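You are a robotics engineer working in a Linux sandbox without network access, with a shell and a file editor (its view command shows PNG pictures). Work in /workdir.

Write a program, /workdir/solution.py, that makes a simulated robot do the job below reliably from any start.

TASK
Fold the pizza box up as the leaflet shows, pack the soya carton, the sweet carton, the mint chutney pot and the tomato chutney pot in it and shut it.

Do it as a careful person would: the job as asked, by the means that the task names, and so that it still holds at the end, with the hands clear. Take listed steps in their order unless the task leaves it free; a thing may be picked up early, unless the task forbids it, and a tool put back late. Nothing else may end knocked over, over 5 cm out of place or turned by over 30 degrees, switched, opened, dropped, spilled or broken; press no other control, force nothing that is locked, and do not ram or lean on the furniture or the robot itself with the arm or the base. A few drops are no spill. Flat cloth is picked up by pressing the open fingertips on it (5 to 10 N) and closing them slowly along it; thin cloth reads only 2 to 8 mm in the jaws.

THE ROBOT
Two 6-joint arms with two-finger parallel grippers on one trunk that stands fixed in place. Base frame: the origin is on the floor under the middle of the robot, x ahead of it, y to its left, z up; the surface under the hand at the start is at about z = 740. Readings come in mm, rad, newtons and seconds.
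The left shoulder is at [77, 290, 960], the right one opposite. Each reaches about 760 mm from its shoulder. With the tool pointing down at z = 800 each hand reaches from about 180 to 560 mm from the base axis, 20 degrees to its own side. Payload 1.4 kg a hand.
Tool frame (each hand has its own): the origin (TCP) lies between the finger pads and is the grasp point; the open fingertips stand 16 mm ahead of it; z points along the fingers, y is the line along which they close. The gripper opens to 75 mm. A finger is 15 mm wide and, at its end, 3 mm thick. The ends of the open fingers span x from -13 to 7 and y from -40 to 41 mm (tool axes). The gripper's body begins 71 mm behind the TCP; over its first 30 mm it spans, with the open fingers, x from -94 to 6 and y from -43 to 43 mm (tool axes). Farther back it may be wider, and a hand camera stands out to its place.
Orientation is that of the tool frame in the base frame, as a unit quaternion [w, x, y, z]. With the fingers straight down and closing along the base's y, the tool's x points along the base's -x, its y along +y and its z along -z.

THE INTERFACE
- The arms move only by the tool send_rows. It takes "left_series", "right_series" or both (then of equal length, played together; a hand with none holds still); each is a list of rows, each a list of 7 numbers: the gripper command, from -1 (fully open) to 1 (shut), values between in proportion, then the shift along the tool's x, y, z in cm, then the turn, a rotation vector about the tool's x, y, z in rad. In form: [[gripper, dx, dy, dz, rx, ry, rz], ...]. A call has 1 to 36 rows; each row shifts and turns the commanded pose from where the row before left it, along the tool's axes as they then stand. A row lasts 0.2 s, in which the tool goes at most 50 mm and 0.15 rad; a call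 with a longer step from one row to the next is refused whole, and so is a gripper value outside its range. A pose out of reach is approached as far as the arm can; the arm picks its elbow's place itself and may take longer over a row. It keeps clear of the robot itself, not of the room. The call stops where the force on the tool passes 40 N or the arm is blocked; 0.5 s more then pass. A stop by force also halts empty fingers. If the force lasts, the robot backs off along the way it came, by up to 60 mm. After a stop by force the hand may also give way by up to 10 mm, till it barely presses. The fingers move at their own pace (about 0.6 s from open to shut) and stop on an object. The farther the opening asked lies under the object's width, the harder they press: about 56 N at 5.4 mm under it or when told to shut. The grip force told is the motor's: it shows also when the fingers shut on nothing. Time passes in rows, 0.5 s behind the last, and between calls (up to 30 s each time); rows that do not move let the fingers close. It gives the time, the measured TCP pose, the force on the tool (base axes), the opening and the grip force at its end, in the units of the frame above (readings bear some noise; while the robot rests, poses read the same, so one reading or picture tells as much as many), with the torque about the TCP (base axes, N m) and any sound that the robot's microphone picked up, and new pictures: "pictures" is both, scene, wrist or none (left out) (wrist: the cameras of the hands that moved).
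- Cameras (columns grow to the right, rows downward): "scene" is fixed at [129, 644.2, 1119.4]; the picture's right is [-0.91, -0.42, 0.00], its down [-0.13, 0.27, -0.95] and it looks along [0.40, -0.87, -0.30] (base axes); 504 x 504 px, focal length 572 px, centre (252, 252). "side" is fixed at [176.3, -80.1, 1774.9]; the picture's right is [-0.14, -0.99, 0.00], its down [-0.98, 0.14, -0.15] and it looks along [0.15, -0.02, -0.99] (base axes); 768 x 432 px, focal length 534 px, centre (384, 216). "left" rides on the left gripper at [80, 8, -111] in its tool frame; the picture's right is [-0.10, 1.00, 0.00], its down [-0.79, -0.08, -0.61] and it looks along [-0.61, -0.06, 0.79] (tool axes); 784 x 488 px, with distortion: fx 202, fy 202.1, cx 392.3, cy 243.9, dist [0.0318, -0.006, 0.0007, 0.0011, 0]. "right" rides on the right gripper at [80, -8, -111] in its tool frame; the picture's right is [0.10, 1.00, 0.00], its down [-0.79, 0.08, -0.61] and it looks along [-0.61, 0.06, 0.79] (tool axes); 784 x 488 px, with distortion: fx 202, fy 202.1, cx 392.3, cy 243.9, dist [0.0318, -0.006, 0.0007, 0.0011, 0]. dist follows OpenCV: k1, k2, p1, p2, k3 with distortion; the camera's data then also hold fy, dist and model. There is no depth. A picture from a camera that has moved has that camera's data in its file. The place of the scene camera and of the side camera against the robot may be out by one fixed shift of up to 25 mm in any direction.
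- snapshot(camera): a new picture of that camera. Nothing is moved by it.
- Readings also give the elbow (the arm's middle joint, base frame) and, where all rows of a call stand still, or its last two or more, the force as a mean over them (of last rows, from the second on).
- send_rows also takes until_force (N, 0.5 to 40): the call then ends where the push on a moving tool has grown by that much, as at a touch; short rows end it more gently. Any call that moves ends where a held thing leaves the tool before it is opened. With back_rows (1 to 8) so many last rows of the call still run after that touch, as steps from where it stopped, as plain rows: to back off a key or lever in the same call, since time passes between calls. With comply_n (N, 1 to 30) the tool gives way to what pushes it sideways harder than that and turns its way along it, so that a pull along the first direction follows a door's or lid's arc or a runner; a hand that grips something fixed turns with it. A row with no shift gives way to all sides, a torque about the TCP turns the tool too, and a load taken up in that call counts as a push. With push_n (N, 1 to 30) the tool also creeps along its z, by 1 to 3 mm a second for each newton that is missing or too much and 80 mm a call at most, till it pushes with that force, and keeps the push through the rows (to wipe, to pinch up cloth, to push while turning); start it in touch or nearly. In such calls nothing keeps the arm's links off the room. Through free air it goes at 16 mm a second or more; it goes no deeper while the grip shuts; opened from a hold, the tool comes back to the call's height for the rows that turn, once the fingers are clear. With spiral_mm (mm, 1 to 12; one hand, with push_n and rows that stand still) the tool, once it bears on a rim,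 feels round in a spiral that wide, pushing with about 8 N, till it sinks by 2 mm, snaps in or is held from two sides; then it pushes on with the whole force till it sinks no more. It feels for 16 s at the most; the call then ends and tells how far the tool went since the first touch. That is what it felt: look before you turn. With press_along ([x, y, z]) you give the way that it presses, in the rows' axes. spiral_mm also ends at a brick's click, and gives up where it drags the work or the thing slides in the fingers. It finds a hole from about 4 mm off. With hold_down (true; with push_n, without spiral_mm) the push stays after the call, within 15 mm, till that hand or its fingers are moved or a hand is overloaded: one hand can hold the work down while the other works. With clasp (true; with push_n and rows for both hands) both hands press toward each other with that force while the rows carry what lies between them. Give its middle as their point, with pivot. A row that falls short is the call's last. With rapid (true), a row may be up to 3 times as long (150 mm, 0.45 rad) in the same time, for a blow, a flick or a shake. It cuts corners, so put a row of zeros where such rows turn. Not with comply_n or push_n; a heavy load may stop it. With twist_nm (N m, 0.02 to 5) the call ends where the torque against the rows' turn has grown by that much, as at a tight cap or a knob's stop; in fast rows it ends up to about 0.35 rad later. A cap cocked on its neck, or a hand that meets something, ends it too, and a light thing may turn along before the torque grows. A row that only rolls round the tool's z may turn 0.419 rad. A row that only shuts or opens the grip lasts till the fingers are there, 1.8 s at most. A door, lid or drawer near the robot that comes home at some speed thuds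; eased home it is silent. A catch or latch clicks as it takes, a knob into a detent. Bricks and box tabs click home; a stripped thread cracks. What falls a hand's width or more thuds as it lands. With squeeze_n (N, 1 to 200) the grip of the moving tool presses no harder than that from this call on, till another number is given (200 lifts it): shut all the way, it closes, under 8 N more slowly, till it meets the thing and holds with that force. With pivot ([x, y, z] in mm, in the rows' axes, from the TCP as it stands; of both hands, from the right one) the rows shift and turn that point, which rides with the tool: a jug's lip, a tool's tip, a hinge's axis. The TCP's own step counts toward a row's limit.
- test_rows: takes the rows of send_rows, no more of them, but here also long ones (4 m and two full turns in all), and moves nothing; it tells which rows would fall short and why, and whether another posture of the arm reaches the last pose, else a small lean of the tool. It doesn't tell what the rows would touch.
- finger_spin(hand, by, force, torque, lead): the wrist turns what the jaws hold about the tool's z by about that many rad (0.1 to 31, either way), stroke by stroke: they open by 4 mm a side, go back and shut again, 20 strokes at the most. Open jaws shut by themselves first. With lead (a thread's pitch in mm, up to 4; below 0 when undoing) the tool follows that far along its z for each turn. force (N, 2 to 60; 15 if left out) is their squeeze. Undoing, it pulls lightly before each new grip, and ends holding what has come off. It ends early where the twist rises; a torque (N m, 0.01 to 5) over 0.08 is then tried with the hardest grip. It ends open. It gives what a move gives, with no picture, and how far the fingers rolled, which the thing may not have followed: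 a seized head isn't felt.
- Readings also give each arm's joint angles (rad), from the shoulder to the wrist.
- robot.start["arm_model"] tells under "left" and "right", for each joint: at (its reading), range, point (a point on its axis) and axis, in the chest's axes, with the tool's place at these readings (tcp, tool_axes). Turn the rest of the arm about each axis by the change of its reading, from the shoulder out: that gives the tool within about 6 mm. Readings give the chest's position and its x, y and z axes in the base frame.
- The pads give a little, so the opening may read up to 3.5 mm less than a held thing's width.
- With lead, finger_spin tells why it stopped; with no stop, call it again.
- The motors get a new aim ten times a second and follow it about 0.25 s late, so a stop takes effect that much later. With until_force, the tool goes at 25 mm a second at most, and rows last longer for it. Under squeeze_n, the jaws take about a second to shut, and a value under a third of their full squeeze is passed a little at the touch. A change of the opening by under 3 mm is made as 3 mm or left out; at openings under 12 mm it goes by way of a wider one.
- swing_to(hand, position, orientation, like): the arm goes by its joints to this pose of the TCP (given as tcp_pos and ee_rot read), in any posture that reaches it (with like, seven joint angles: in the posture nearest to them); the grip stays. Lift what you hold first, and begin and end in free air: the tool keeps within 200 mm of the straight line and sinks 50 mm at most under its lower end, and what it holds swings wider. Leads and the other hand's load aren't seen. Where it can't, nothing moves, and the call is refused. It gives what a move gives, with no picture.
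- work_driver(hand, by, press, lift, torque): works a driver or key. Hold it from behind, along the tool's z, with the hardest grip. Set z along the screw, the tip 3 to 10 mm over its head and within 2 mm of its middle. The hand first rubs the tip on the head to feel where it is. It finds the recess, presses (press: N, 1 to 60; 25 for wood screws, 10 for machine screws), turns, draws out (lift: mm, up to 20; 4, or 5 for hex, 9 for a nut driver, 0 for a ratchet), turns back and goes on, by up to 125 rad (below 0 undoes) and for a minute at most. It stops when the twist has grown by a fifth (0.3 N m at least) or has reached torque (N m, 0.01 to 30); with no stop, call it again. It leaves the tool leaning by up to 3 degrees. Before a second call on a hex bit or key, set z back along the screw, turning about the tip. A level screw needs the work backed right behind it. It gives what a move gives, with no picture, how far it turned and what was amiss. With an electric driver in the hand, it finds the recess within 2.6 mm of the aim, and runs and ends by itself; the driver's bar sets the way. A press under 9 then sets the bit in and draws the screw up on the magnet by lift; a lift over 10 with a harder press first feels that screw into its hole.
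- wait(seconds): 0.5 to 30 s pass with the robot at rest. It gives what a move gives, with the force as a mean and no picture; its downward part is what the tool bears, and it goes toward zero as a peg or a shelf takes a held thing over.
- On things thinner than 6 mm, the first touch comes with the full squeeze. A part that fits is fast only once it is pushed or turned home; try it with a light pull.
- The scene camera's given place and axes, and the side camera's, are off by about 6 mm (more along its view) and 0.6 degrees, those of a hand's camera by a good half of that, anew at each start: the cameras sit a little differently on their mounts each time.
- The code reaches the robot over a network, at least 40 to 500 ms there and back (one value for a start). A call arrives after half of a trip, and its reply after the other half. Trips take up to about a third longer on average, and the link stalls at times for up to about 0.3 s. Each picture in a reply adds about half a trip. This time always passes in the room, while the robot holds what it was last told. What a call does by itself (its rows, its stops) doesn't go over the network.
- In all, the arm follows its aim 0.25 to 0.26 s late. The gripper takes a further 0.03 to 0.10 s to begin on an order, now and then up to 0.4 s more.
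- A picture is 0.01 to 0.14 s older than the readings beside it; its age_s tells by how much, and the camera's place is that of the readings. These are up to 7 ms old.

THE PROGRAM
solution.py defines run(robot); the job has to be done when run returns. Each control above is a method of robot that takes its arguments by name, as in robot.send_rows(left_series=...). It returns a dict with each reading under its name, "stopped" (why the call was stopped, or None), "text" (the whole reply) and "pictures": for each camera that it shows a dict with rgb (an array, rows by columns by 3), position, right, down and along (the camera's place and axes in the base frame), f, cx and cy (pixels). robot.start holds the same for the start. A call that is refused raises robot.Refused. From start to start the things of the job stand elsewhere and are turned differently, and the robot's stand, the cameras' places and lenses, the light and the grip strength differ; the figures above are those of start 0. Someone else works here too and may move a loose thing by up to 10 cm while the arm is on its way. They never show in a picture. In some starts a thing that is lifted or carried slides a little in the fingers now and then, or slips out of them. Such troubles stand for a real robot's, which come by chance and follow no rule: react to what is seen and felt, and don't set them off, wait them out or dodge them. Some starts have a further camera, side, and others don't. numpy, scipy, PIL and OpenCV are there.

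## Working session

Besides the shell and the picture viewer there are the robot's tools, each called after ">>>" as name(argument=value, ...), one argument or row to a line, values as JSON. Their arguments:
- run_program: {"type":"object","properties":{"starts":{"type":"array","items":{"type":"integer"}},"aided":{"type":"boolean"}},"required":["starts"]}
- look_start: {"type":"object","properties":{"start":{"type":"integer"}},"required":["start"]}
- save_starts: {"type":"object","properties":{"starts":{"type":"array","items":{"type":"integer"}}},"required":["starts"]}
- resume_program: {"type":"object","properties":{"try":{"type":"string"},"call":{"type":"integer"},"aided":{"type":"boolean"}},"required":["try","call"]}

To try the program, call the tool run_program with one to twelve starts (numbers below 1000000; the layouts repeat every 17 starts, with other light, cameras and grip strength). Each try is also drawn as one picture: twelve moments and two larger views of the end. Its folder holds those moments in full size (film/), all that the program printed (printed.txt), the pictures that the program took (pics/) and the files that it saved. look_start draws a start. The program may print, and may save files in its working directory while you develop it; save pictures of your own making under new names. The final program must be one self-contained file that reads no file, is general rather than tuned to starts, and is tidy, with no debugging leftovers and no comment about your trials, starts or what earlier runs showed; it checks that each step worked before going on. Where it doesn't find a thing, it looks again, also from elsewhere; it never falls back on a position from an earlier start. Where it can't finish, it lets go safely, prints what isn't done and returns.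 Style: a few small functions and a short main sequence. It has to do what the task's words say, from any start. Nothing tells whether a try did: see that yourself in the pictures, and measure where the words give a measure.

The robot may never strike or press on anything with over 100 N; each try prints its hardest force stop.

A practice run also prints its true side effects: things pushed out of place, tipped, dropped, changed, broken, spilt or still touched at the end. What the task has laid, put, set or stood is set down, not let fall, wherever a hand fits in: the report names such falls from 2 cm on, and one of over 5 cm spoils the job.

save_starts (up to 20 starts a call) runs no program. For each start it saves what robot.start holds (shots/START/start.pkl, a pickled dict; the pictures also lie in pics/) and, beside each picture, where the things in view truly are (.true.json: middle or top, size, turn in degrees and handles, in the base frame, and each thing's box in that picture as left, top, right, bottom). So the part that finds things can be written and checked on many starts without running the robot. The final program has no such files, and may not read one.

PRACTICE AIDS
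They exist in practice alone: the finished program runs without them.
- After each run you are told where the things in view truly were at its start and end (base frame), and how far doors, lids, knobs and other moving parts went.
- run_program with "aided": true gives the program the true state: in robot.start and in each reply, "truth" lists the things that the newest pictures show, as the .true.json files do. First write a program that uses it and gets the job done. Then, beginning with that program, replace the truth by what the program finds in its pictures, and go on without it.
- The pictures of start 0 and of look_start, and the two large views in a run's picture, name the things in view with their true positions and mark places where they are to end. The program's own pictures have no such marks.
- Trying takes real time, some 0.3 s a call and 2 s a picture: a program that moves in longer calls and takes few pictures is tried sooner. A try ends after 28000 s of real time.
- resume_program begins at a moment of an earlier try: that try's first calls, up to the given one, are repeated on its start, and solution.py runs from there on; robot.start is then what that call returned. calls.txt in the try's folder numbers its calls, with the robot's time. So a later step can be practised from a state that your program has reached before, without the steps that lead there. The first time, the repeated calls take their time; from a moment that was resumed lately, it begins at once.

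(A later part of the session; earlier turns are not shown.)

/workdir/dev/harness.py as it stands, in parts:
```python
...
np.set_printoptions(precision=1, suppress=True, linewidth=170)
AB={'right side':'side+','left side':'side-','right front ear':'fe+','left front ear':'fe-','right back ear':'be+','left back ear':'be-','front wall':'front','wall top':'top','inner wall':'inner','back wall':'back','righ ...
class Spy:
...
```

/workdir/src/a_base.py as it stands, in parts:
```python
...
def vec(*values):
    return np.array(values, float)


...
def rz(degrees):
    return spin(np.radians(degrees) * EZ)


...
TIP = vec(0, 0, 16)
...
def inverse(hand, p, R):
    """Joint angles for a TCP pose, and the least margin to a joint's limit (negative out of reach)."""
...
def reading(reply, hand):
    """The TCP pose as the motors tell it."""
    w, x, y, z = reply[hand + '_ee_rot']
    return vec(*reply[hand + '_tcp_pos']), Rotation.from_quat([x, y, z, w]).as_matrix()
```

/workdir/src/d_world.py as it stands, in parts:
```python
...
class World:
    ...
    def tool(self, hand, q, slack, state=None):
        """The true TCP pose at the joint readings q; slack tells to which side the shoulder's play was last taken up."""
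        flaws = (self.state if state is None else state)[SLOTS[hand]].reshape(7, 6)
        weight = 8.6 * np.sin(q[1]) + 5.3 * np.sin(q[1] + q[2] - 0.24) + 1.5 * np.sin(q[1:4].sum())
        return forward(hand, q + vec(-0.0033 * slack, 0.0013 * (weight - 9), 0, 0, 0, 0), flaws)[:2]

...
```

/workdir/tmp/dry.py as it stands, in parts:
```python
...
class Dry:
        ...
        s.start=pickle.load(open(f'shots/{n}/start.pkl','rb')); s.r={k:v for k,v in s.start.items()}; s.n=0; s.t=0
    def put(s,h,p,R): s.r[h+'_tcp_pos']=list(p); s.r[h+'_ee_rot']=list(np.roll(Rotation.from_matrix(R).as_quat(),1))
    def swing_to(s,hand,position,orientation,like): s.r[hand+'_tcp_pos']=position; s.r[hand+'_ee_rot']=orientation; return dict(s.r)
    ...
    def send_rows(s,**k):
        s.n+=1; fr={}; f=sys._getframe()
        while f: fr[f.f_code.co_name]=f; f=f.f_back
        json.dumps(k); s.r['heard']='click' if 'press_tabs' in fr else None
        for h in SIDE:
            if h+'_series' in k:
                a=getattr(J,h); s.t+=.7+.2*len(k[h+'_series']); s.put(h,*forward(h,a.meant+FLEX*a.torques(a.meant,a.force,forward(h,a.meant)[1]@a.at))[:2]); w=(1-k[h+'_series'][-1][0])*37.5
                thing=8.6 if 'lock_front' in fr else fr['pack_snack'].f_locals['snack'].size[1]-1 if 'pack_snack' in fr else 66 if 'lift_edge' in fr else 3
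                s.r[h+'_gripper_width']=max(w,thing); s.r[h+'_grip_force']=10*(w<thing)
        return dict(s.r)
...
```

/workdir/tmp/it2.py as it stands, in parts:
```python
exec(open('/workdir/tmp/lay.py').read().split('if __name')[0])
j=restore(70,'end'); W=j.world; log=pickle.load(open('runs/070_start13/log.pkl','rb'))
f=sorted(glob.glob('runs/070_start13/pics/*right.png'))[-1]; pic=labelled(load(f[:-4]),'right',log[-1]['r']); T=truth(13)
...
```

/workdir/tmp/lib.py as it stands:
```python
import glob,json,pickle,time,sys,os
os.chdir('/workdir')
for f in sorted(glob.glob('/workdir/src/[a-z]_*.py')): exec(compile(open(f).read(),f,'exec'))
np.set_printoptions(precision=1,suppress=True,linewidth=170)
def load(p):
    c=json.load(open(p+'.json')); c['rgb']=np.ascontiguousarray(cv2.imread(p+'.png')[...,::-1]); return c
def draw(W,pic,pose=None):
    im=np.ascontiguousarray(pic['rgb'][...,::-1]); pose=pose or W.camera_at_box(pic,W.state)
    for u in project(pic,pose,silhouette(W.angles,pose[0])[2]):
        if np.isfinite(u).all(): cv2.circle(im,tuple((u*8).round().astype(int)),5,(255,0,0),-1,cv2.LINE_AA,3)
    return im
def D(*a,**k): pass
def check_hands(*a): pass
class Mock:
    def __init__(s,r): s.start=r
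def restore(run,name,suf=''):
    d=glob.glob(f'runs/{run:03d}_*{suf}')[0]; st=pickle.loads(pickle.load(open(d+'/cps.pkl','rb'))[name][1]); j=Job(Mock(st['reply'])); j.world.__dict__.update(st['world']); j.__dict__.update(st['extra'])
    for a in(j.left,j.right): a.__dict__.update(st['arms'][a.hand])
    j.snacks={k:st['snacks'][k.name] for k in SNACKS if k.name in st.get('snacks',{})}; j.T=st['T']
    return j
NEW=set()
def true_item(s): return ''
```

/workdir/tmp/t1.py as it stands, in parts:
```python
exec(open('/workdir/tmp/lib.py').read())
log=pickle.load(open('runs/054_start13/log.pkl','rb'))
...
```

>>> run_program(
  starts=[13,12,5],
  aided=true,
)

```text
start 13: the program ran to its end; ended at 623 s after 246 calls; force stops 0; side effects: none; picture: runs/074_start13/film.png
truly, at the start (base frame, mm): pizza box middle [392.0, -180.0, 741.0], turned -172.0 degrees; soya carton middle [381.0, 186.0, 764.0], turned -101.0 degrees; pizza box inside top [393.0, -182.0, 743.0], turned -172.0 degrees; sweet carton middle [459.0, 171.0, 760.0], turned -101.0 degrees; mint chutney pot middle [231.0, 216.0, 763.0], turned -101.0 degrees; tomato chutney pot middle [305.0, 201.0, 763.0], turned -101.0 degrees; snack board middle [344.0, 194.0, 744.0], turned -101.0 degrees; pizza box right front ear middle [266.0, -79.0, 741.0], turned to -0.0 degrees (shut 90.0, open 0.0); pizza box right side middle [282.0, -195.0, 741.0], turned to 0.0 degrees (shut 90.0, open 0.0); pizza box inner wall middle [369.0, -9.0, 741.0], turned to 0.0 degrees (shut 90.0, open 0.0); pizza box front wall middle [376.0, -64.0, 741.0], turned to -0.0 degrees (shut 90.0, open 0.0); pizza box wall top middle [373.0, -36.0, 741.0], turned to -0.0 degrees (shut 90.0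, open 0.0); pizza box right back ear middle [298.0, -310.0, 741.0], turned to 0.0 degrees (shut 90.0, open 0.0); pizza box left front ear middle [487.0, -48.0, 741.0], turned to -0.0 degrees (shut 90.0, open 0.0); pizza box back wall middle [408.0, -296.0, 741.0], turned to -0.0 degrees (shut 90.0, open 0.0); pizza box left side middle [503.0, -165.0, 741.0], turned to 0.0 degrees (shut 90.0, open 0.0)
truly, at the end (base frame, mm): pizza box middle [363.0, -198.0, 742.0], turned -173.0 degrees; soya carton middle [381.0, 186.0, 764.0], turned -101.0 degrees; pizza box inside top [363.0, -200.0, 743.0], turned -173.0 degrees; sweet carton middle [459.0, 171.0, 760.0], turned -101.0 degrees; mint chutney pot middle [231.0, 216.0, 763.0], turned -101.0 degrees; tomato chutney pot middle [305.0, 201.0, 763.0], turned -101.0 degrees; pizza box left side middle [471.0, -186.0, 754.0], turned to 29.6 degrees (shut 90.0, open 0.0); pizza box left back ear middle [484.0, -301.0, 754.0], turned to 0.0 degrees (shut 90.0, open 0.0); pizza box back wall middle [377.0, -314.0, 741.0], turned to -0.0 degrees (shut 90.0, open 0.0); pizza box left front ear middle [458.0, -69.0, 753.0], turned to -1.3 degrees (shut 90.0, open 0.0); pizza box front wall middle [350.0, -82.0, 742.0], turned to 0.2 degrees (shut 90.0, open 0.0); pizza box right side middle [252.0, -211.0, 742.0], turned to 0.2 degrees (shut 90.0, open 0.0); pizza box wall top middle [347.0, -54.0, 742.0], turned to -0.0 degrees (shut 90.0, open 0.0); pizza box right back ear middle [266.0, -327.0, 742.0], turned to 0.1 degrees (shut 90.0, open 0.0); snack board middle [344.0, 194.0, 744.0], turned -101.0 degrees; pizza box inner wall middle [343.0, -26.0, 742.0], turned to -0.0 degrees (shut 90.0, open 0.0)
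truly, parts that move: pizza box right front ear turns from 90 (shut) to 0 (open) degrees: -0 at the start, -0 to 0.1 on the way, 0.1 at the end; pizza box right side turns from 90 (shut) to 0 (open) degrees: 0 at the start, 0 to 0.2 on the way, 0.2 at the end; pizza box inner wall turns from 90 (shut) to 0 (open) degrees: 0 at the start, 0 to 0 on the way, -0 at the end; pizza box front wall turns from 90 (shut) to 0 (open) degrees: -0 at the start, -0 to 0.3 on the way, 0.2 at the end; pizza box wall top turns from 90 (shut) to 0 (open) degrees: -0 at the start, -0 to -0 on the way, -0 at the end; pizza box right back ear turns from 90 (shut) to 0 (open) degrees: 0 at the start, 0 to 0.1 on the way, 0.1 at the end; pizza box left front ear turns from 90 (shut) to 0 (open) degrees: -0 at the start, -1.7 to -0 on the way, -1.3 at the end; pizza box back wall turns from 90 (shut) to 0 (open) degrees: -0 at the start, -0 to 0.1 on the way, -0 at the end

start 12: the program ran to its end; ended at 858 s after 443 calls; force stops 0; side effects: snack box front is still touched; snack box roll is still touched; snack box inner is still touched; picture: runs/074_start12/film.png
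truly, at the start (base frame, mm): pizza box middle [515.0, -134.0, 741.0], turned 162.0 degrees; soya carton middle [425.0, 301.0, 764.0], turned 63.0 degrees; pizza box inside top [515.0, -136.0, 743.0], turned 162.0 degrees; sweet carton middle [355.0, 337.0, 760.0], turned 63.0 degrees; mint chutney pot middle [561.0, 231.0, 763.0], turned 63.0 degrees; tomato chutney pot middle [495.0, 265.0, 763.0], turned 63.0 degrees; pizza box right side middle [409.0, -100.0, 741.0], turned to 0.0 degrees (shut 90.0, open 0.0); pizza box right front ear middle [444.0, 12.0, 741.0], turned to -0.0 degrees (shut 90.0, open 0.0); pizza box right back ear middle [374.0, -211.0, 741.0], turned to 0.0 degrees (shut 90.0, open 0.0); pizza box front wall middle [550.0, -23.0, 741.0], turned to -0.0 degrees (shut 90.0, open 0.0); pizza box wall top middle [559.0, 4.0, 741.0], turned to -0.0 degrees (shut 90.0, open 0.0); pizza box back wall middle [480.0, -245.0, 741.0], turned to -0.0 degrees (shut 90.0, open 0.0); pizza box right lid wing middle [349.0, -324.0, 741.0], turned to 0.0 degrees (shut 90.0, open 0.0); pizza box inner wall middle [567.0, 31.0, 741.0], turned to 0.0 degrees (shut 90.0, open 0.0); snack board middle [459.0, 284.0, 744.0], turned 63.0 degrees; pizza box lid middle [447.0, -352.0, 741.0], turned to 0.0 degrees (shut 90.0, open 0.0)
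truly, at the end (base frame, mm): pizza box middle [390.0, -173.0, 741.0], turned -175.0 degrees; soya carton middle [425.0, 301.0, 764.0], turned 63.0 degrees; pizza box inside top [390.0, -175.0, 743.0], turned -175.0 degrees; sweet carton middle [355.0, 337.0, 760.0], turned 63.0 degrees; mint chutney pot middle [561.0, 231.0, 763.0], turned 63.0 degrees; tomato chutney pot middle [495.0, 265.0, 763.0], turned 63.0 degrees; pizza box right front ear middle [323.0, -91.0, 768.0], turned to 90.7 degrees (shut 90.0, open 0.0); pizza box wall top middle [382.0, -84.0, 794.0], turned to 34.5 degrees (shut 90.0, open 0.0); pizza box inner wall middle [383.0, -97.0, 775.0], turned to 118.2 degrees (shut 90.0, open 0.0); pizza box front wall middle [382.0, -82.0, 767.0], turned to 90.5 degrees (shut 90.0, open 0.0); pizza box right back ear middle [338.0, -266.0, 768.0], turned to 91.0 degrees (shut 90.0, open 0.0); pizza box right side middle [302.0, -181.0, 767.0], turned to 86.4 degrees (shut 90.0, open 0.0); pizza box back wall middle [401.0, -289.0, 742.0], turned to 0.0 degrees (shut 90.0, open 0.0); pizza box left back ear middle [458.0, -259.0, 768.0], turned to 81.9 degrees (shut 90.0, open 0.0); pizza box left front ear middle [440.0, -80.0, 768.0], turned to 91.0 degrees (shut 90.0, open 0.0); pizza box left side middle [477.0, -165.0, 767.0], turned to 87.3 degrees (shut 90.0, open 0.0)
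truly, parts that move: pizza box right side turns from 90 (shut) to 0 (open) degrees: 0 at the start, 0 to 143.7 on the way, 86.4 at the end; pizza box right front ear turns from 90 (shut) to 0 (open) degrees: -0 at the start, -20.4 to 154.5 on the way, 90.7 at the end; pizza box right back ear turns from 90 (shut) to 0 (open) degrees: 0 at the start, -20.4 to 172 on the way, 91 at the end; pizza box front wall turns from 90 (shut) to 0 (open) degrees: -0 at the start, -0.1 to 94 on the way, 90.5 at the end; pizza box wall top turns from 90 (shut) to 0 (open) degrees: -0 at the start, -0 to 52.3 on the way, 34.5 at the end; pizza box back wall turns from 90 (shut) to 0 (open) degrees: -0 at the start, -0.1 to 0.2 on the way, 0 at the end; pizza box right lid wing turns from 90 (shut) to 0 (open) degrees: 0 at the start, 0 to 1 on the way, 1 at the end; pizza box inner wall turns from 90 (shut) to 0 (open) degrees: 0 at the start, 0 to 118.2 on the way, 118.2 at the end

start 5: the program ran to its end; ended at 247 s after 113 calls; force stops 0; side effects: none; picture: runs/074_start5/film.png
truly, at the start (base frame, mm): pizza box middle [357.0, -129.0, 741.0], turned 171.0 degrees; soya carton middle [404.0, 201.0, 764.0], turned -118.0 degrees; pizza box inside top [357.0, -131.0, 743.0], turned 171.0 degrees; sweet carton middle [474.0, 165.0, 760.0], turned -118.0 degrees; mint chutney pot middle [269.0, 272.0, 763.0], turned -118.0 degrees; tomato chutney pot middle [335.0, 238.0, 763.0], turned -118.0 degrees; snack board middle [371.0, 219.0, 744.0], turned -118.0 degrees; pizza box right front ear middle [265.0, 4.0, 741.0], turned to -0.0 degrees (shut 90.0, open 0.0); pizza box right side middle [247.0, -112.0, 741.0], turned to 0.0 degrees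 (shut 90.0, open 0.0); pizza box front wall middle [375.0, -14.0, 741.0], turned to -0.0 degrees (shut 90.0, open 0.0); pizza box wall top middle [379.0, 14.0, 741.0], turned to -0.0 degrees (shut 90.0, open 0.0); pizza box inner wall middle [384.0, 42.0, 741.0], turned to 0.0 degrees (shut 90.0, open 0.0); pizza box right back ear middle [229.0, -227.0, 741.0], turned to 0.0 degrees (shut 90.0, open 0.0); pizza box back wall middle [339.0, -245.0, 741.0], turned to -0.0 degrees (shut 90.0, open 0.0); pizza box left front ear middle [485.0, -30.0, 741.0], turned to -0.0 degrees (shut 90.0, open 0.0); pizza box left side middle [468.0, -146.0, 741.0], turned to 0.0 degrees (shut 90.0, open 0.0)
truly, at the end (base frame, mm): pizza box middle [373.0, -195.0, 742.0], turned 177.0 degrees; soya carton middle [404.0, 201.0, 764.0], turned -118.0 degrees; pizza box inside top [373.0, -196.0, 743.0], turned 177.0 degrees; sweet carton middle [474.0, 165.0, 760.0], turned -118.0 degrees; mint chutney pot middle [269.0, 272.0, 763.0], turned -118.0 degrees; tomato chutney pot middle [335.0, 238.0, 763.0], turned -118.0 degrees; pizza box front wall middle [378.0, -78.0, 742.0], turned to -0.0 degrees (shut 90.0, open 0.0); pizza box left side middle [485.0, -200.0, 742.0], turned to 0.0 degrees (shut 90.0, open 0.0); pizza box wall top middle [380.0, -49.0, 741.0], turned to 0.0 degrees (shut 90.0, open 0.0); pizza box right side middle [261.0, -189.0, 742.0], turned to 0.0 degrees (shut 90.0, open 0.0); pizza box left front ear middle [490.0, -82.0, 742.0], turned to 0.1 degrees (shut 90.0, open 0.0); pizza box back wall middle [368.0, -311.0, 741.0], turned to 0.0 degrees (shut 90.0, open 0.0); pizza box inner wall middle [381.0, -22.0, 742.0], turned to 0.0 degrees (shut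 90.0, open 0.0); pizza box right front ear middle [267.0, -72.0, 742.0], turned to 0.0 degrees (shut 90.0, open 0.0); pizza box left back ear middle [479.0, -316.0, 742.0], turned to 0.0 degrees (shut 90.0, open 0.0); pizza box right back ear middle [256.0, -306.0, 742.0], turned to 0.0 degrees (shut 90.0, open 0.0)
truly, parts that move: pizza box right front ear turns from 90 (shut) to 0 (open) degrees: -0 at the start, -0 to -0 on the way, 0 at the end; pizza box right side turns from 90 (shut) to 0 (open) degrees: 0 at the start, 0 to 0 on the way, 0 at the end; pizza box front wall turns from 90 (shut) to 0 (open) degrees: -0 at the start, -0 to -0 on the way, -0 at the end; pizza box wall top turns from 90 (shut) to 0 (open) degrees: -0 at the start, -0 to -0 on the way, 0 at the end; pizza box inner wall turns from 90 (shut) to 0 (open) degrees: 0 at the start, 0 to 0 on the way, 0 at the end; pizza box right back ear turns from 90 (shut) to 0 (open) degrees: 0 at the start, 0 to 0 on the way, 0 at the end; pizza box back wall turns from 90 (shut) to 0 (open) degrees: -0 at the start, -0 to -0 on the way, 0 at the end; pizza box left front ear turns from 90 (shut) to 0 (open) degrees: -0 at the start, -0 to 0.5 on the way, 0.1 at the end
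```

```bash
cd /workdir; ./prs 74
```

```text
runs/074_start12
10 shove [  90. -151.] -161.1 140 [ 443.4 -155.   186.2]  box(515,-134,0,162,0)
17 shoved [3.5 0.9 2.6]  box(494,-162,1,171,0)
20 look 279 [ 488.2 -167.9  170.3] 
20 shove [ -90. -151.] 178.4 130 [ 414.4 -196.4  191.6] 
24 shoved [0.7 2.6 3.2]  box(411,-192,1,189,0)
27 look 228 [ 404.6 -199.8  188. ] 
27 shove [-83. 313.] 162.0 40 [ 393.  -177.7  183. ] 
33 shoved [-4.1 -0.5  1.5]  box(391,-168,1,184,0)
36 look 181 [ 386.8 -174.4  182.8] 
51 === 0 find the blank and the snacks t=131 
52 look 201 [ 385.6 -175.5  182.6] 
65 look 121 [ 387.1 -178.1  182.7] side-:19  side-=18
83 blind 67 [ 380.  -180.   182.7]  side-=25 box(384,-169,1,184,0)
84 look 183 [ 378.  -175.   183.4] side-:30 
97 blind 66 [ 368.  -180.   183.4]  side-=32 box(370,-170,0,185,0)
98 look 179 [ 364.6 -177.2  184.1] side-:35 
112 blind 65 [ 368.  -180.   184.1]  side-=47 box(368,-171,1,185,0)
113 look 185 [ 362.2 -177.5  184.3] side-:44 
113 shove [106. 153.] -3.3 25 [ 377.  -173.4  187.9] 
117 shoved [20.  -4.8  2.3]  box(383,-173,1,192,0)
120 look 220 [ 377.1 -180.9  191.5] 
137 blind 68 [ 376.  -184.   191.5]  side-=78
138 look 192 [ 376.  -180.3  191.5] side-:78 
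150 blind 68 [ 376.  -184.   191.5]  be-=-4 side-=83 fe-=-4 box(380,-174,1,193,0)
151 look 183 [ 373.8 -180.9  191.9] side-:82 
165 look 110 [ 379.6 -181.7  191.7] side+:16  side+=16 box(382,-173,1,193,0)
178 look 106 [ 379.4 -182.3  191.7] side+:27  side+=26
192 look 107 [ 379.3 -182.2  191.7] side+:36  side+=34
202 look 108 [ 378.8 -182.3  191.7] side+:53  side+=52
219 look 117 [ 378.3 -181.9  191.8] side+:73  side+=73
235 look 112 [ 378.1 -182.2  192. ] side+:80  side+=80 fe+=-2 be+=-2 box(380,-173,1,193,0)
248 look 98 [ 376.5 -181.9  192.1] side+:82  side+=83 fe+=-5 be+=-5
248 === 1 raise the sides t=496 
256 look 201 [ 374.  -171.7  187.1]  box(380,-164,1,188,0)
294 look 226 [ 385.1 -171.9  188.2] back ear+:87 back ear-:89  be+=92 be-=82 fe-=-3 box(390,-163,1,189,0)
306 look 229 [ 373.7 -172.4  188.5]  box(379,-164,1,189,0)
344 look 225 [ 368.9 -174.5  188.7] front ear+:87 front ear-:93  fe+=79 w+=1 fe-=92 box(374,-165,1,190,0) near20
344 === 2 turn the ears in t=693 
357 look 231 [ 383.4 -181.5  184.3]  box(389,-174,1,185,0)
377 look 236 [ 383.4 -180.3  184.4] inner:2  box(389,-171,1,185,0)
393 look 231 [ 384.5 -181.3  184.4] inner:7  inner=5 box(390,-173,1,185,0)
420 look 225 [ 385.1 -181.1  184.3] front:40 top:5 inner:7  side+=80 front=42 top=3 inner=8
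420 === 3 raise the front wall t=819 
440 pinch [ 60.  -87.   46.3] 8.7 29.8  side+=86 fe+=92 front=91 top=40 inner=105 side-=87
  ## 442 right hand out of reach, approached as far as the arm can : row 4 (row 4: the arm would meet the other arm; short by 10.0 mm and 0.0 rad)
EXC Stopped('the right hand fell short') ['experiment:1540', 'lock_front:1397', 'unpin:800', 'move:642']
443 end t=858  side+=86 fe+=91 top=35 inner=118 fe-=91
runs/074_start13
25 === 0 find the blank and the snacks t=84  box(392,-180,0,188,0)
26 look 194 [ 381.3 -183.2  186.8] 
41 look 132 [ 379.2 -186.   187.2] side-:8  side-=8 box(388,-181,1,188,0)
57 look 142 [ 360.8 -188.9  188.7] side-:19  side-=14 box(369,-184,1,190,0)
57 shove [106. 153.] 53.6 20 [ 374.2 -173.5  188.2] 
64 shoved [4.2 4.4 0.9]  box(380,-171,0,190,0)
67 look 212 [ 370.  -172.9  188.9] 
80 look 127 [ 364.8 -177.2  189.5] side-:27  side-=24 box(373,-172,1,190,0)
96 look 148 [ 342.3 -180.8  191.3] side-:29  side-=27 box(351,-178,0,192,0)
96 shove [ -90. -151.] -25.6 60 [ 367.7 -193.7  181. ] 
103 shoved [ 4.9 -5.   0.3]  fe-=-2 box(373,-199,1,184,0)
106 look 196 [ 363.8 -203.   182.4] 
106 shove [106. 153.] 32.3 35 [ 390.7 -182.6  183.3] 
110 shoved [14.3  0.9  2.5]  box(382,-197,1,185,0)
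113 look 202 [ 371.3 -199.9  184.5] 
125 blind 65 [ 368.  -184.   192.5]  side-=30 box(363,-198,1,187,0)
126 look 142 [ 353.6 -199.9  185.7] side-:40 
126 shove [106. 153.] 35.5 35 [ 379.4 -178.1  186.6] 
133 shoved [106.4   8.8  44.9] 
136 look 137 [ 354.5 -200.5  185.6] 
136 shove [106. 153.] 43.0 35 [ 380.2 -176.7  185.6] 
143 shoved [105.   10.   43.3] 
146 look 139 [ 354.  -200.4  185.6] 
146 shove [106. 153.] 43.0 35 [ 379.6 -176.6  185.6] 
153 shoved [105.3  10.3  44.1] 
156 look 142 [ 354.1 -200.5  185.6] 
156 shove [106. 153.] 43.0 35 [ 379.7 -176.7  185.6] 
163 shoved [105.1  10.5  43.9] 
166 look 140 [ 354.  -200.6  185.6] 
166 shove [106. 153.] 43.0 35 [ 379.6 -176.8  185.6] 
173 shoved [104.   10.4  42.2] 
176 look 140 [ 354.  -200.4  185.6] 
176 shove [106. 153.] 43.0 35 [ 379.6 -176.6  185.6] 
183 shoved [104.   10.4  43.2] 
186 look 143 [ 353.8 -200.2  185.6] 
186 shove [106. 153.] 35.5 35 [ 379.6 -178.4  186.6] 
193 shoved [104.3   9.7  43.9] 
196 look 138 [ 353.9 -200.3  185.6] 
196 shove [106. 153.] 35.5 35 [ 379.7 -178.5  186.6] 
203 shoved [105.7   9.3  43.1] 
206 look 144 [ 353.9 -200.6  185.7] 
206 shove [106. 153.] 43.0 35 [ 379.5 -176.7  185.7] 
213 shoved [103.   10.5  42.6] 
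216 look 140 [ 354.2 -201.1  185.6] 
216 shove [106. 153.] 43.0 40 [ 383.5 -173.9  185.6] 
223 shoved [102.3  10.7  44. ] 
226 look 141 [ 353.9 -201.   185.6] 
226 shove [106. 153.] 43.0 40 [ 383.1 -173.7  185.6] 
233 shoved [102.5  10.2  43.1] 
236 look 142 [ 354.2 -201.4  185.6] 
236 shove [106. 153.] 43.0 40 [ 383.4 -174.1  185.6] 
243 shoved [103.2   9.9  43.1] 
246 look 140 [ 353.9 -201.1  185.6] 
EXC Stuck('the box does not slide') ['experiment:1540', 'raise_sides:1354', 'bend:959', 'place_box:872']
246 end t=623 
runs/074_start5
10 shove [  90. -151.] -99.6 70 [ 347.1 -192.1  176. ]  box(357,-129,0,171,0)
17 shoved [-0.9  4.8  1.3]  box(356,-188,1,175,0)
20 look 206 [ 342.1 -188.8  175. ] 
20 shove [-83. 313.] 29.1 90 [ 339.7 -170.6  190.1] 
27 shoved [-0.5  0.9  0.7]  box(353,-173,1,178,0)
30 look 202 [ 339.  -171.5  177.6] 
30 shove [-83. 313.] 31.6 60 [ 336.2 -157.   187.6] 
37 shoved [-4.5 -0.7  0.4]  box(350,-160,1,180,0)
40 look 202 [ 335.7 -157.8  179.8] 
40 shove [ -90. -151.] -37.2 35 [ 348.4 -168.7  173.8] 
45 shoved [ 1.5 -2.   0.4]  box(357,-174,1,176,0)
48 look 194 [ 344.9 -176.1  174.8]  box(359,-178,1,175,0)
48 shove [-83. 313.] 28.8 85 [ 342.5 -158.3  189. ] 
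54 shoved [1.3 4.3 0.5]  box(356,-160,1,177,0)
57 look 201 [ 340.7 -158.   177.2] 
57 shove [-83. 313.] 31.2 45 [ 338.5 -146.1  184.6] 
62 shoved [-1.5 -0.2 -0.1]  box(354,-150,1,179,0)
65 look 205 [ 338.9 -147.4  179.3] 
65 shove [ -90. -151.] -37.7 40 [ 353.4 -159.9  172.5] 
69 shoved [ 7.  -7.   0.9]  box(362,-170,0,174,0)
72 look 190 [ 347.4 -168.6  174.1] 
72 shove [-83. 313.] 28.1 80 [ 345.3 -151.3  187.5] 
79 shoved [-4.4  1.3 -0.1]  box(359,-155,1,177,0)
82 look 203 [ 343.8 -152.1  176.9] 
82 shove [-83. 313.] 30.9 40 [ 341.9 -141.3  183.5] 
85 shoved [-4.3  0.9 -0.4]  box(357,-144,1,179,0)
88 look 201 [ 341.7 -140.1  178.4]  box(356,-142,1,179,0)
88 shove [ -90. -151.] -46.1 40 [ 353.1 -157.1  171.8] 
95 shoved [ 3.3 -8.5  0.2]  box(371,-165,1,171,0)
98 look 212 [ 358.3 -163.5  170.6] 
98 shove [-83. 313.] 24.6 95 [ 357.3 -144.8  186.6] 
104 shoved [ 4.5  2.6 -0.2]  box(371,-149,1,173,0)
107 look 204 [ 356.4 -146.4  173.2] 
107 shove [  90. -151.] -97.3 50 [ 359.8 -191.2  176.7] 
110 shoved [-2.7 -2.8  1. ]  box(373,-194,1,177,0)
113 look 206 [ 358.2 -191.9  177.4] 
EXC Stuck('the box does not slide') ['experiment:1540', 'find_things:1341', 'place_box:872']
113 end t=247 
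```

```bash
cd /workdir && cat > lg <<'E'
#!/usr/bin/env python3
# lg run start from to hand creases...
exec(open('/workdir/tmp/lib.py').read())
run,st,a,b=map(int,sys.argv[1:5]); h={'r':'right','l':'left'}[sys.argv[5]]; want=sys.argv[6:]
AB={'right side':'side+','left side':'side-','right front ear':'fe+','left front ear':'fe-','right back ear':'be+','left back ear':'be-','front wall':'front','wall top':'top','inner wall':'inner','back wall':'back','right lid wing':'w+','left lid wing':'w-','lid flap':'flap'}
d=f'runs/{run:03d}_start{st}'; L=pickle.load(open(d+'/log.pkl','rb')); j=restore(run,'end',f'start{st}'); W=j.world; T={}
for e in L:
    r=e['r']
    for t in r.get('truth') or []: n=t['name'].replace('pizza box ',''); T[AB.get(n,n)]=t
    if a<=e['n']<=b and h+'_tcp_pos' in r:
        p,R=W.tool(h,inverse(h,*reading(r,h))[0],0); w=r[h+'_gripper_width']; B=T['pizza box']; A=rz(B['yaw']); o=vec(*B['centre'][:2],740)+vec(*eval(os.environ.get('OFF','0,0')),0)
        f=lambda v:','.join('%.0f'%x for x in v)
        print(e['n'],'tip',f((p+R@TIP-o)@A),'lean',f(np.degrees(np.arcsin(-(A.T@R)[:2,2]))),'w%.0f g%.0f'%(w,r[h+'_grip_force']),'F',f(-vec(*r[h+'_force'])@A),'box',f([*B['centre'][:2],B['yaw']%360,B['tilt']]),*['%.0f'%T[n]['now'] if n in T else '?' for n in want])
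E
chmod +x lg; OFF=-10,-4 ./lg 74 13 29 125 r side- | awk '{n=$1} (n<=56)||(n>=68&&n<=95)||(n>=114)'
```

```text
29 tip -102,-0,9 lean 1,0 w75 g0 F -1,-0,-1 box 392,-180,188,0 0
30 tip -103,-0,10 lean 1,-0 w75 g0 F -4,-0,0 box 392,-180,188,0 0
31 tip -103,-3,-2 lean 1,0 w75 g0 F 3,0,-23 box 392,-180,188,0 0
32 tip -104,-1,-4 lean -2,0 w75 g0 F 1,1,-24 box 392,-180,188,0 0
33 tip -105,-1,-4 lean -3,0 w74 g0 F -6,1,-24 box 392,-180,188,0 0
34 tip -102,-1,-4 lean -3,0 w67 g8 F 1,2,-24 box 395,-180,188,0 0
35 tip -100,-2,-4 lean -2,1 w66 g7 F 6,2,-21 box 395,-180,188,0 1
36 tip -100,-4,-2 lean -2,1 w66 g15 F 3,1,-20 box 395,-180,188,0 2
37 tip -95,-5,5 lean 13,2 w65 g13 F 9,0,-19 box 395,-180,188,0 24
38 tip -90,-6,10 lean 27,2 w55 g0 F 7,0,-13 box 388,-181,188,0 8
39 tip -104,-2,3 lean 9,1 w74 g0 F 1,1,-25 box 388,-181,188,0 8
40 tip -112,3,71 lean 1,0 w75 g0 F -1,1,2 box 388,-181,188,0 8
41 tip -63,-1,99 lean -0,0 w75 g0 F 0,-0,-1 box 388,-181,188,0 8
42 tip -107,0,67 lean 1,0 w75 g0 F -6,-1,-0 box 388,-181,188,0 8
43 tip -103,4,64 lean 0,-0 w75 g0 F 2,1,-1 box 388,-181,188,0 8
44 tip -102,5,9 lean 1,-0 w75 g0 F -2,-0,-1 box 388,-181,188,0 8
45 tip -106,4,10 lean 1,-0 w75 g0 F -3,-0,0 box 388,-181,188,0 8
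46 tip -104,-1,-2 lean 1,0 w74 g0 F 3,-1,-23 box 388,-181,188,0 8
47 tip -106,1,-4 lean -2,-0 w74 g0 F 1,-0,-24 box 388,-181,188,0 8
48 tip -107,1,-4 lean -3,-0 w74 g0 F -5,-0,-24 box 388,-181,188,0 8
49 tip -104,2,-4 lean -3,0 w70 g6 F -0,1,-25 box 390,-180,188,0 8
50 tip -100,2,-4 lean -3,0 w66 g8 F 5,2,-23 box 390,-180,188,0 8
51 tip -100,1,-4 lean -3,0 w66 g8 F 6,1,-22 box 390,-180,188,0 10
52 tip -99,-0,-4 lean -3,0 w66 g15 F 5,1,-20 box 390,-180,188,0 10
53 tip -94,-1,4 lean 13,1 w63 g11 F 10,1,-20 box 390,-180,188,0 32
54 tip -100,-1,9 lean 26,1 w53 g0 F 5,2,-15 box 369,-184,190,0 37
55 tip -115,2,2 lean 8,0 w74 g0 F 0,1,-24 box 369,-184,190,0 14
56 tip -127,7,68 lean 1,0 w75 g0 F -1,1,2 box 369,-184,190,0 14
68 tip -104,-0,66 lean 1,-0 w75 g0 F -5,-2,-0 box 381,-171,190,0 14
69 tip -105,-3,12 lean 2,0 w75 g0 F -1,-1,-2 box 381,-171,190,0 14
70 tip -103,-2,10 lean 1,-0 w75 g0 F -1,-1,-0 box 381,-171,190,0 14
71 tip -97,-3,-3 lean -0,0 w75 g0 F 3,-1,-23 box 381,-171,190,0 14
72 tip -100,-0,-3 lean -3,-0 w74 g0 F -6,1,-26 box 381,-171,190,0 14
73 tip -100,0,-5 lean -3,0 w68 g10 F 1,1,-25 box 382,-170,190,0 15
74 tip -99,-0,-4 lean -3,0 w68 g9 F 3,1,-23 box 382,-170,190,0 15
75 tip -97,-1,-4 lean -3,0 w68 g15 F 5,0,-22 box 382,-170,190,0 16
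76 tip -92,-3,4 lean 13,1 w64 g11 F 8,0,-22 box 382,-170,190,0 39
77 tip -93,-5,10 lean 27,1 w56 g0 F 8,1,-15 box 373,-172,190,0 53
78 tip -106,-1,3 lean 9,0 w74 g0 F 0,1,-26 box 373,-172,190,0 24
79 tip -108,3,63 lean -1,-0 w75 g0 F -1,-0,2 box 373,-172,190,0 24
80 tip -66,-3,98 lean -0,-0 w75 g0 F 1,-1,-2 box 373,-172,190,0 24
81 tip -105,1,65 lean 1,0 w75 g0 F -7,-2,-0 box 373,-172,190,0 24
82 tip -97,5,60 lean 0,-0 w75 g0 F 5,2,1 box 373,-172,190,0 24
83 tip -98,5,64 lean 0,-0 w75 g0 F -3,-1,1 box 373,-172,190,0 24
84 tip -103,2,67 lean 1,0 w75 g0 F -2,-1,2 box 373,-172,190,0 24
85 tip -106,-0,13 lean 2,0 w75 g0 F -1,-1,-2 box 373,-172,190,0 24
86 tip -99,-0,8 lean 0,-0 w75 g0 F -2,-1,-1 box 373,-172,190,0 24
87 tip -99,3,9 lean 0,-0 w75 g0 F 1,1,1 box 373,-172,190,0 24
88 tip -102,6,10 lean 1,-0 w75 g0 F 1,0,1 box 373,-172,190,0 24
89 tip -101,4,10 lean 1,-0 w75 g0 F -3,-2,-0 box 373,-172,190,0 24
90 tip -100,-2,-1 lean 1,1 w74 g0 F 3,-0,-22 box 373,-172,190,0 24
91 tip -98,-0,-3 lean -2,0 w66 g11 F 0,-0,-24 box 373,-172,190,0 23
92 tip -96,1,-3 lean -1,0 w66 g10 F 6,2,-21 box 373,-172,190,0 24
93 tip -98,-4,8 lean 28,1 w46 g2 F 7,1,-16 box 355,-177,192,0 57
94 tip -120,-0,4 lean 9,1 w74 g0 F -0,0,-24 box 351,-178,192,0 28
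95 tip -125,5,66 lean 0,-0 w75 g0 F -0,1,2 box 351,-178,192,0 27
114 tip -102,-1,66 lean 1,-0 w75 g0 F -4,-2,-1 box 382,-197,185,0 26
115 tip -102,-2,12 lean 2,0 w75 g0 F -1,-1,-2 box 382,-197,185,0 26
116 tip -95,-0,9 lean 1,-0 w75 g0 F 1,0,0 box 382,-197,185,0 26
117 tip -96,-1,9 lean 0,-0 w75 g0 F -2,-1,-0 box 382,-197,185,0 26
118 tip -100,-2,10 lean 1,-0 w75 g0 F 0,0,0 box 382,-197,185,0 26
119 tip -100,-5,-2 lean 1,0 w74 g0 F 3,1,-23 box 382,-197,185,0 26
120 tip -97,-4,-4 lean -2,0 w64 g12 F 6,2,-25 box 381,-197,185,0 26
121 tip -97,-3,-3 lean -0,0 w63 g9 F 5,1,-22 box 381,-197,185,0 29
122 tip -95,-5,8 lean 28,1 w45 g3 F 7,-0,-13 box 367,-199,187,0 65
123 tip -146,-16,25 lean 17,4 w74 g0 F -4,0,-1 box 363,-198,187,0 30
124 tip -172,-12,168 lean 24,2 w74 g0 F 0,0,2 box 363,-198,187,0 30
125 tip -122,-23,174 lean 22,4 w74 g0 F 4,1,-1 box 363,-198,187,0 30
```

```bash
cd /workdir && python3 - <<'E'
import pickle
L=pickle.load(open('runs/074_start13/log.pkl','rb'))
for e in L:
    if e['n'] in (122,123,124): print({k:v for k,v in e['r'].items() if k!='truth' and not k.startswith(('left','chest'))})
ks={}
for s in (5,12,13):
  for e in pickle.load(open(f'runs/074_start{s}/log.pkl','rb')):
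    for k in e['r']: ks.setdefault(k,[]).append((s,e['n']))
print({k:v for k,v in ks.items() if len(v)<40})
E
grep -n "122\|123" runs/074_start13/calls.txt | head
```

```text
{'stopped': None, 't': 287.6, 'right_tcp_pos': [451.5, -176.6, 767.1], 'right_ee_rot': [-0.195, 0.726, -0.638, 0.165], 'right_force': [7.0, 0.7, 12.9], 'right_ft_torque': [-0.01, 0.31, -0.05], 'right_gripper_width': 44.6, 'right_grip_force': 2.9, 'right_joint angles': [0.471, 0.564, 0.0, 2.203, -0.119, 1.73, -1.269], 'right_elbow': [202.9, -226.9, 1183.2], "right joints allow a turn about the tool's z of": [3.491, -0.698]}
{'stopped': None, 't': 290.4, 'right_tcp_pos': [501.5, -158.8, 784.7], 'right_ee_rot': [-0.14, 0.74, -0.653, 0.085], 'right_force': [-4.1, -0.4, 1.3], 'right_ft_torque': [0.02, -0.02, -0.01], 'right_gripper_width': 74.5, 'right_grip_force': 0.0, 'right_joint angles': [0.414, 0.702, 0.0, 1.73, 0.382, 1.606, -1.288], 'right_elbow': [234.0, -223.0, 1161.8], "right joints allow a turn about the tool's z of": [3.491, -0.698]}
{'stopped': None, 't': 293.8, 'right_tcp_pos': [526.6, -159.3, 928.6], 'right_ee_rot': [-0.172, 0.739, -0.637, 0.134], 'right_force': [0.1, 0.3, -2.2], 'right_ft_torque': [0.03, -0.06, 0.0], 'right_gripper_width': 74.5, 'right_grip_force': 0.0, 'right_joint angles': [0.41, 0.499, 0.0, 1.489, 0.721, 1.66, -1.328], 'right_elbow': [193.9, -241.3, 1191.9], "right joints allow a turn about the tool's z of": [3.491, -0.698]}
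{'right hand out of reach, approached as far as the arm can': [(12, 442)]}
44:44 122.3 s send_rows
45:45 123.4 s send_rows
122:122 287.6 s send_rows
123:123 290.4 s send_rows
```

```bash
cd /workdir && OFF=-4,-8 ./lg 74 12 165 247 r side+ | awk '{split($3,a,","); if (a[3]<5 || $7!="g0") print}'; OFF=-5,-8 ./lg 74 12 424 443 l front top inner
```

```text
168 tip 104,-2,2 lean -1,0 w74 g0 F -2,0,-23 box 382,-173,193,0 16
169 tip 103,-2,-0 lean 2,1 w75 g0 F 1,0,-19 box 382,-173,193,0 16
170 tip 103,-4,-0 lean 2,1 w71 g6 F -0,0,-21 box 381,-174,193,0 16
171 tip 101,-3,-0 lean 2,1 w66 g8 F -3,-2,-24 box 379,-174,193,0 16
172 tip 100,-2,-1 lean 2,1 w66 g7 F -6,-1,-26 box 379,-174,193,0 16
173 tip 100,-2,-0 lean 1,0 w66 g15 F -5,1,-25 box 379,-174,193,0 17
174 tip 96,-2,9 lean -14,1 w63 g13 F -8,1,-28 box 379,-174,193,0 39
175 tip 95,0,15 lean -30,1 w55 g6 F -8,-0,-19 box 382,-173,192,0 58
186 tip 100,1,2 lean -1,0 w74 g0 F -1,0,-24 box 382,-173,192,0 26
187 tip 98,-0,0 lean 1,1 w67 g11 F -0,-2,-19 box 382,-173,192,0 25
188 tip 98,-0,0 lean 1,1 w67 g10 F -3,-2,-24 box 382,-173,192,0 25
189 tip 87,1,15 lean -30,0 w54 g7 F -5,1,-22 box 382,-173,192,0 72
196 tip 97,-1,2 lean -1,0 w74 g0 F -2,0,-24 box 382,-173,192,0 34
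197 tip 93,-1,0 lean 1,1 w67 g11 F -0,-0,-22 box 381,-173,192,0 34
198 tip 93,-1,0 lean 1,1 w67 g9 F -5,-0,-26 box 381,-173,192,0 35
210 tip 89,-0,1 lean -2,0 w74 g0 F -0,0,-23 box 382,-173,192,0 52
211 tip 81,-3,-0 lean 2,1 w59 g1 F -1,-2,-19 box 381,-173,193,0 58
212 tip 74,-2,0 lean 2,0 w45 g2 F -1,-1,-21 box 381,-173,193,0 75
213 tip 70,-1,-0 lean 1,-0 w36 g10 F -3,1,-22 box 381,-173,193,0 88
214 tip 69,-1,0 lean 1,-0 w36 g10 F -7,2,-26 box 381,-173,193,0 90
215 tip 60,-1,7 lean -29,1 w24 g7 F -6,-0,-23 box 381,-173,193,0 136
216 tip 61,-1,6 lean -31,1 w21 g5 F -3,1,-22 box 381,-173,193,0 138
226 tip 73,-0,1 lean -2,0 w75 g0 F -2,0,-24 box 381,-173,193,0 73
227 tip 64,-1,-0 lean 2,1 w56 g1 F 1,-1,-21 box 380,-173,193,0 81
228 tip 62,0,-1 lean 1,0 w52 g8 F -6,0,-27 box 380,-173,193,0 90
229 tip 62,-0,-0 lean 0,0 w52 g8 F -6,0,-27 box 380,-173,193,0 90
230 tip 49,-0,9 lean -29,1 w33 g5 F -2,2,-21 box 380,-173,193,0 140
231 tip 50,0,8 lean -31,1 w30 g7 F -7,-0,-23 box 380,-173,193,0 142
232 tip 50,0,8 lean -31,1 w29 g7 F -6,0,-24 box 380,-173,193,0 143
240 tip 65,-1,1 lean -1,1 w75 g0 F -1,-1,-24 box 380,-173,193,0 80
241 tip 59,-1,-1 lean 2,1 w60 g9 F -1,0,-19 box 379,-172,193,0 88
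242 tip 59,-0,-1 lean 1,0 w60 g9 F -6,0,-26 box 379,-172,193,0 90
243 tip 44,0,10 lean -28,1 w39 g8 F -6,-0,-23 box 379,-172,193,0 141
244 tip 43,0,9 lean -30,1 w36 g8 F -5,0,-23 box 379,-172,193,0 143
245 tip 43,0,9 lean -30,1 w36 g7 F -6,1,-22 box 379,-172,193,0 144
424 tip 81,-612,195 lean 1,0 w75 g0 F 3,-0,0 box 390,-173,185,0 42 3 8
425 tip 59,-195,115 lean -1,-25 w0 g41 F -3,2,-1 box 390,-173,185,0 42 3 8
426 tip 59,-191,114 lean -0,-26 w0 g42 F -2,2,1 box 390,-173,185,0 42 3 8
427 tip 59,-189,57 lean -0,-26 w0 g41 F -0,0,-3 box 390,-173,185,0 42 3 8
428 tip 60,-152,58 lean 0,-26 w0 g42 F -2,4,0 box 390,-173,185,0 48 3 8
429 tip 59,-125,69 lean 2,-26 w0 g42 F -3,3,-0 box 390,-173,185,0 64 4 8
430 tip 60,-110,72 lean 3,-27 w10 g0 F -4,6,1 box 390,-173,185,0 79 4 8
431 tip 60,-97,76 lean 4,-26 w35 g0 F -3,6,-0 box 390,-173,185,0 91 10 14
432 tip 60,-94,69 lean 5,-22 w60 g0 F -4,7,-2 box 390,-173,185,0 94 19 21
433 tip 61,-87,59 lean 5,-16 w64 g0 F -3,6,-4 box 390,-173,185,0 94 40 21
434 tip 60,-85,53 lean 5,-11 w65 g0 F -3,5,-7 box 390,-173,185,0 94 50 24
435 tip 61,-84,50 lean 4,-8 w62 g1 F -1,1,-10 box 390,-173,185,0 93 52 29
436 tip 60,-84,47 lean 4,-6 w56 g1 F -3,3,-14 box 390,-173,185,0 93 49 38
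437 tip 59,-80,44 lean 5,-6 w45 g2 F -2,1,-10 box 390,-173,185,0 92 52 42
438 tip 60,-80,46 lean 4,-3 w25 g5 F -2,6,-10 box 390,-173,185,0 91 42 60
439 tip 60,-81,47 lean 4,-3 w19 g31 F -1,5,-10 box 390,-173,185,0 91 30 80
440 tip 60,-87,46 lean 4,-1 w9 g30 F -1,5,-9 box 390,-173,185,0 91 40 105
441 tip 60,-87,46 lean 4,-1 w8 g27 F 0,5,-10 box 390,-173,185,0 90 37 112
442 tip 60,-87,46 lean 4,-1 w8 g26 F -1,4,-11 box 390,-173,185,0 90 36 115
443 tip 61,-88,46 lean 4,-1 w8 g31 F -1,5,-9 box 390,-173,185,0 90 35 118
```

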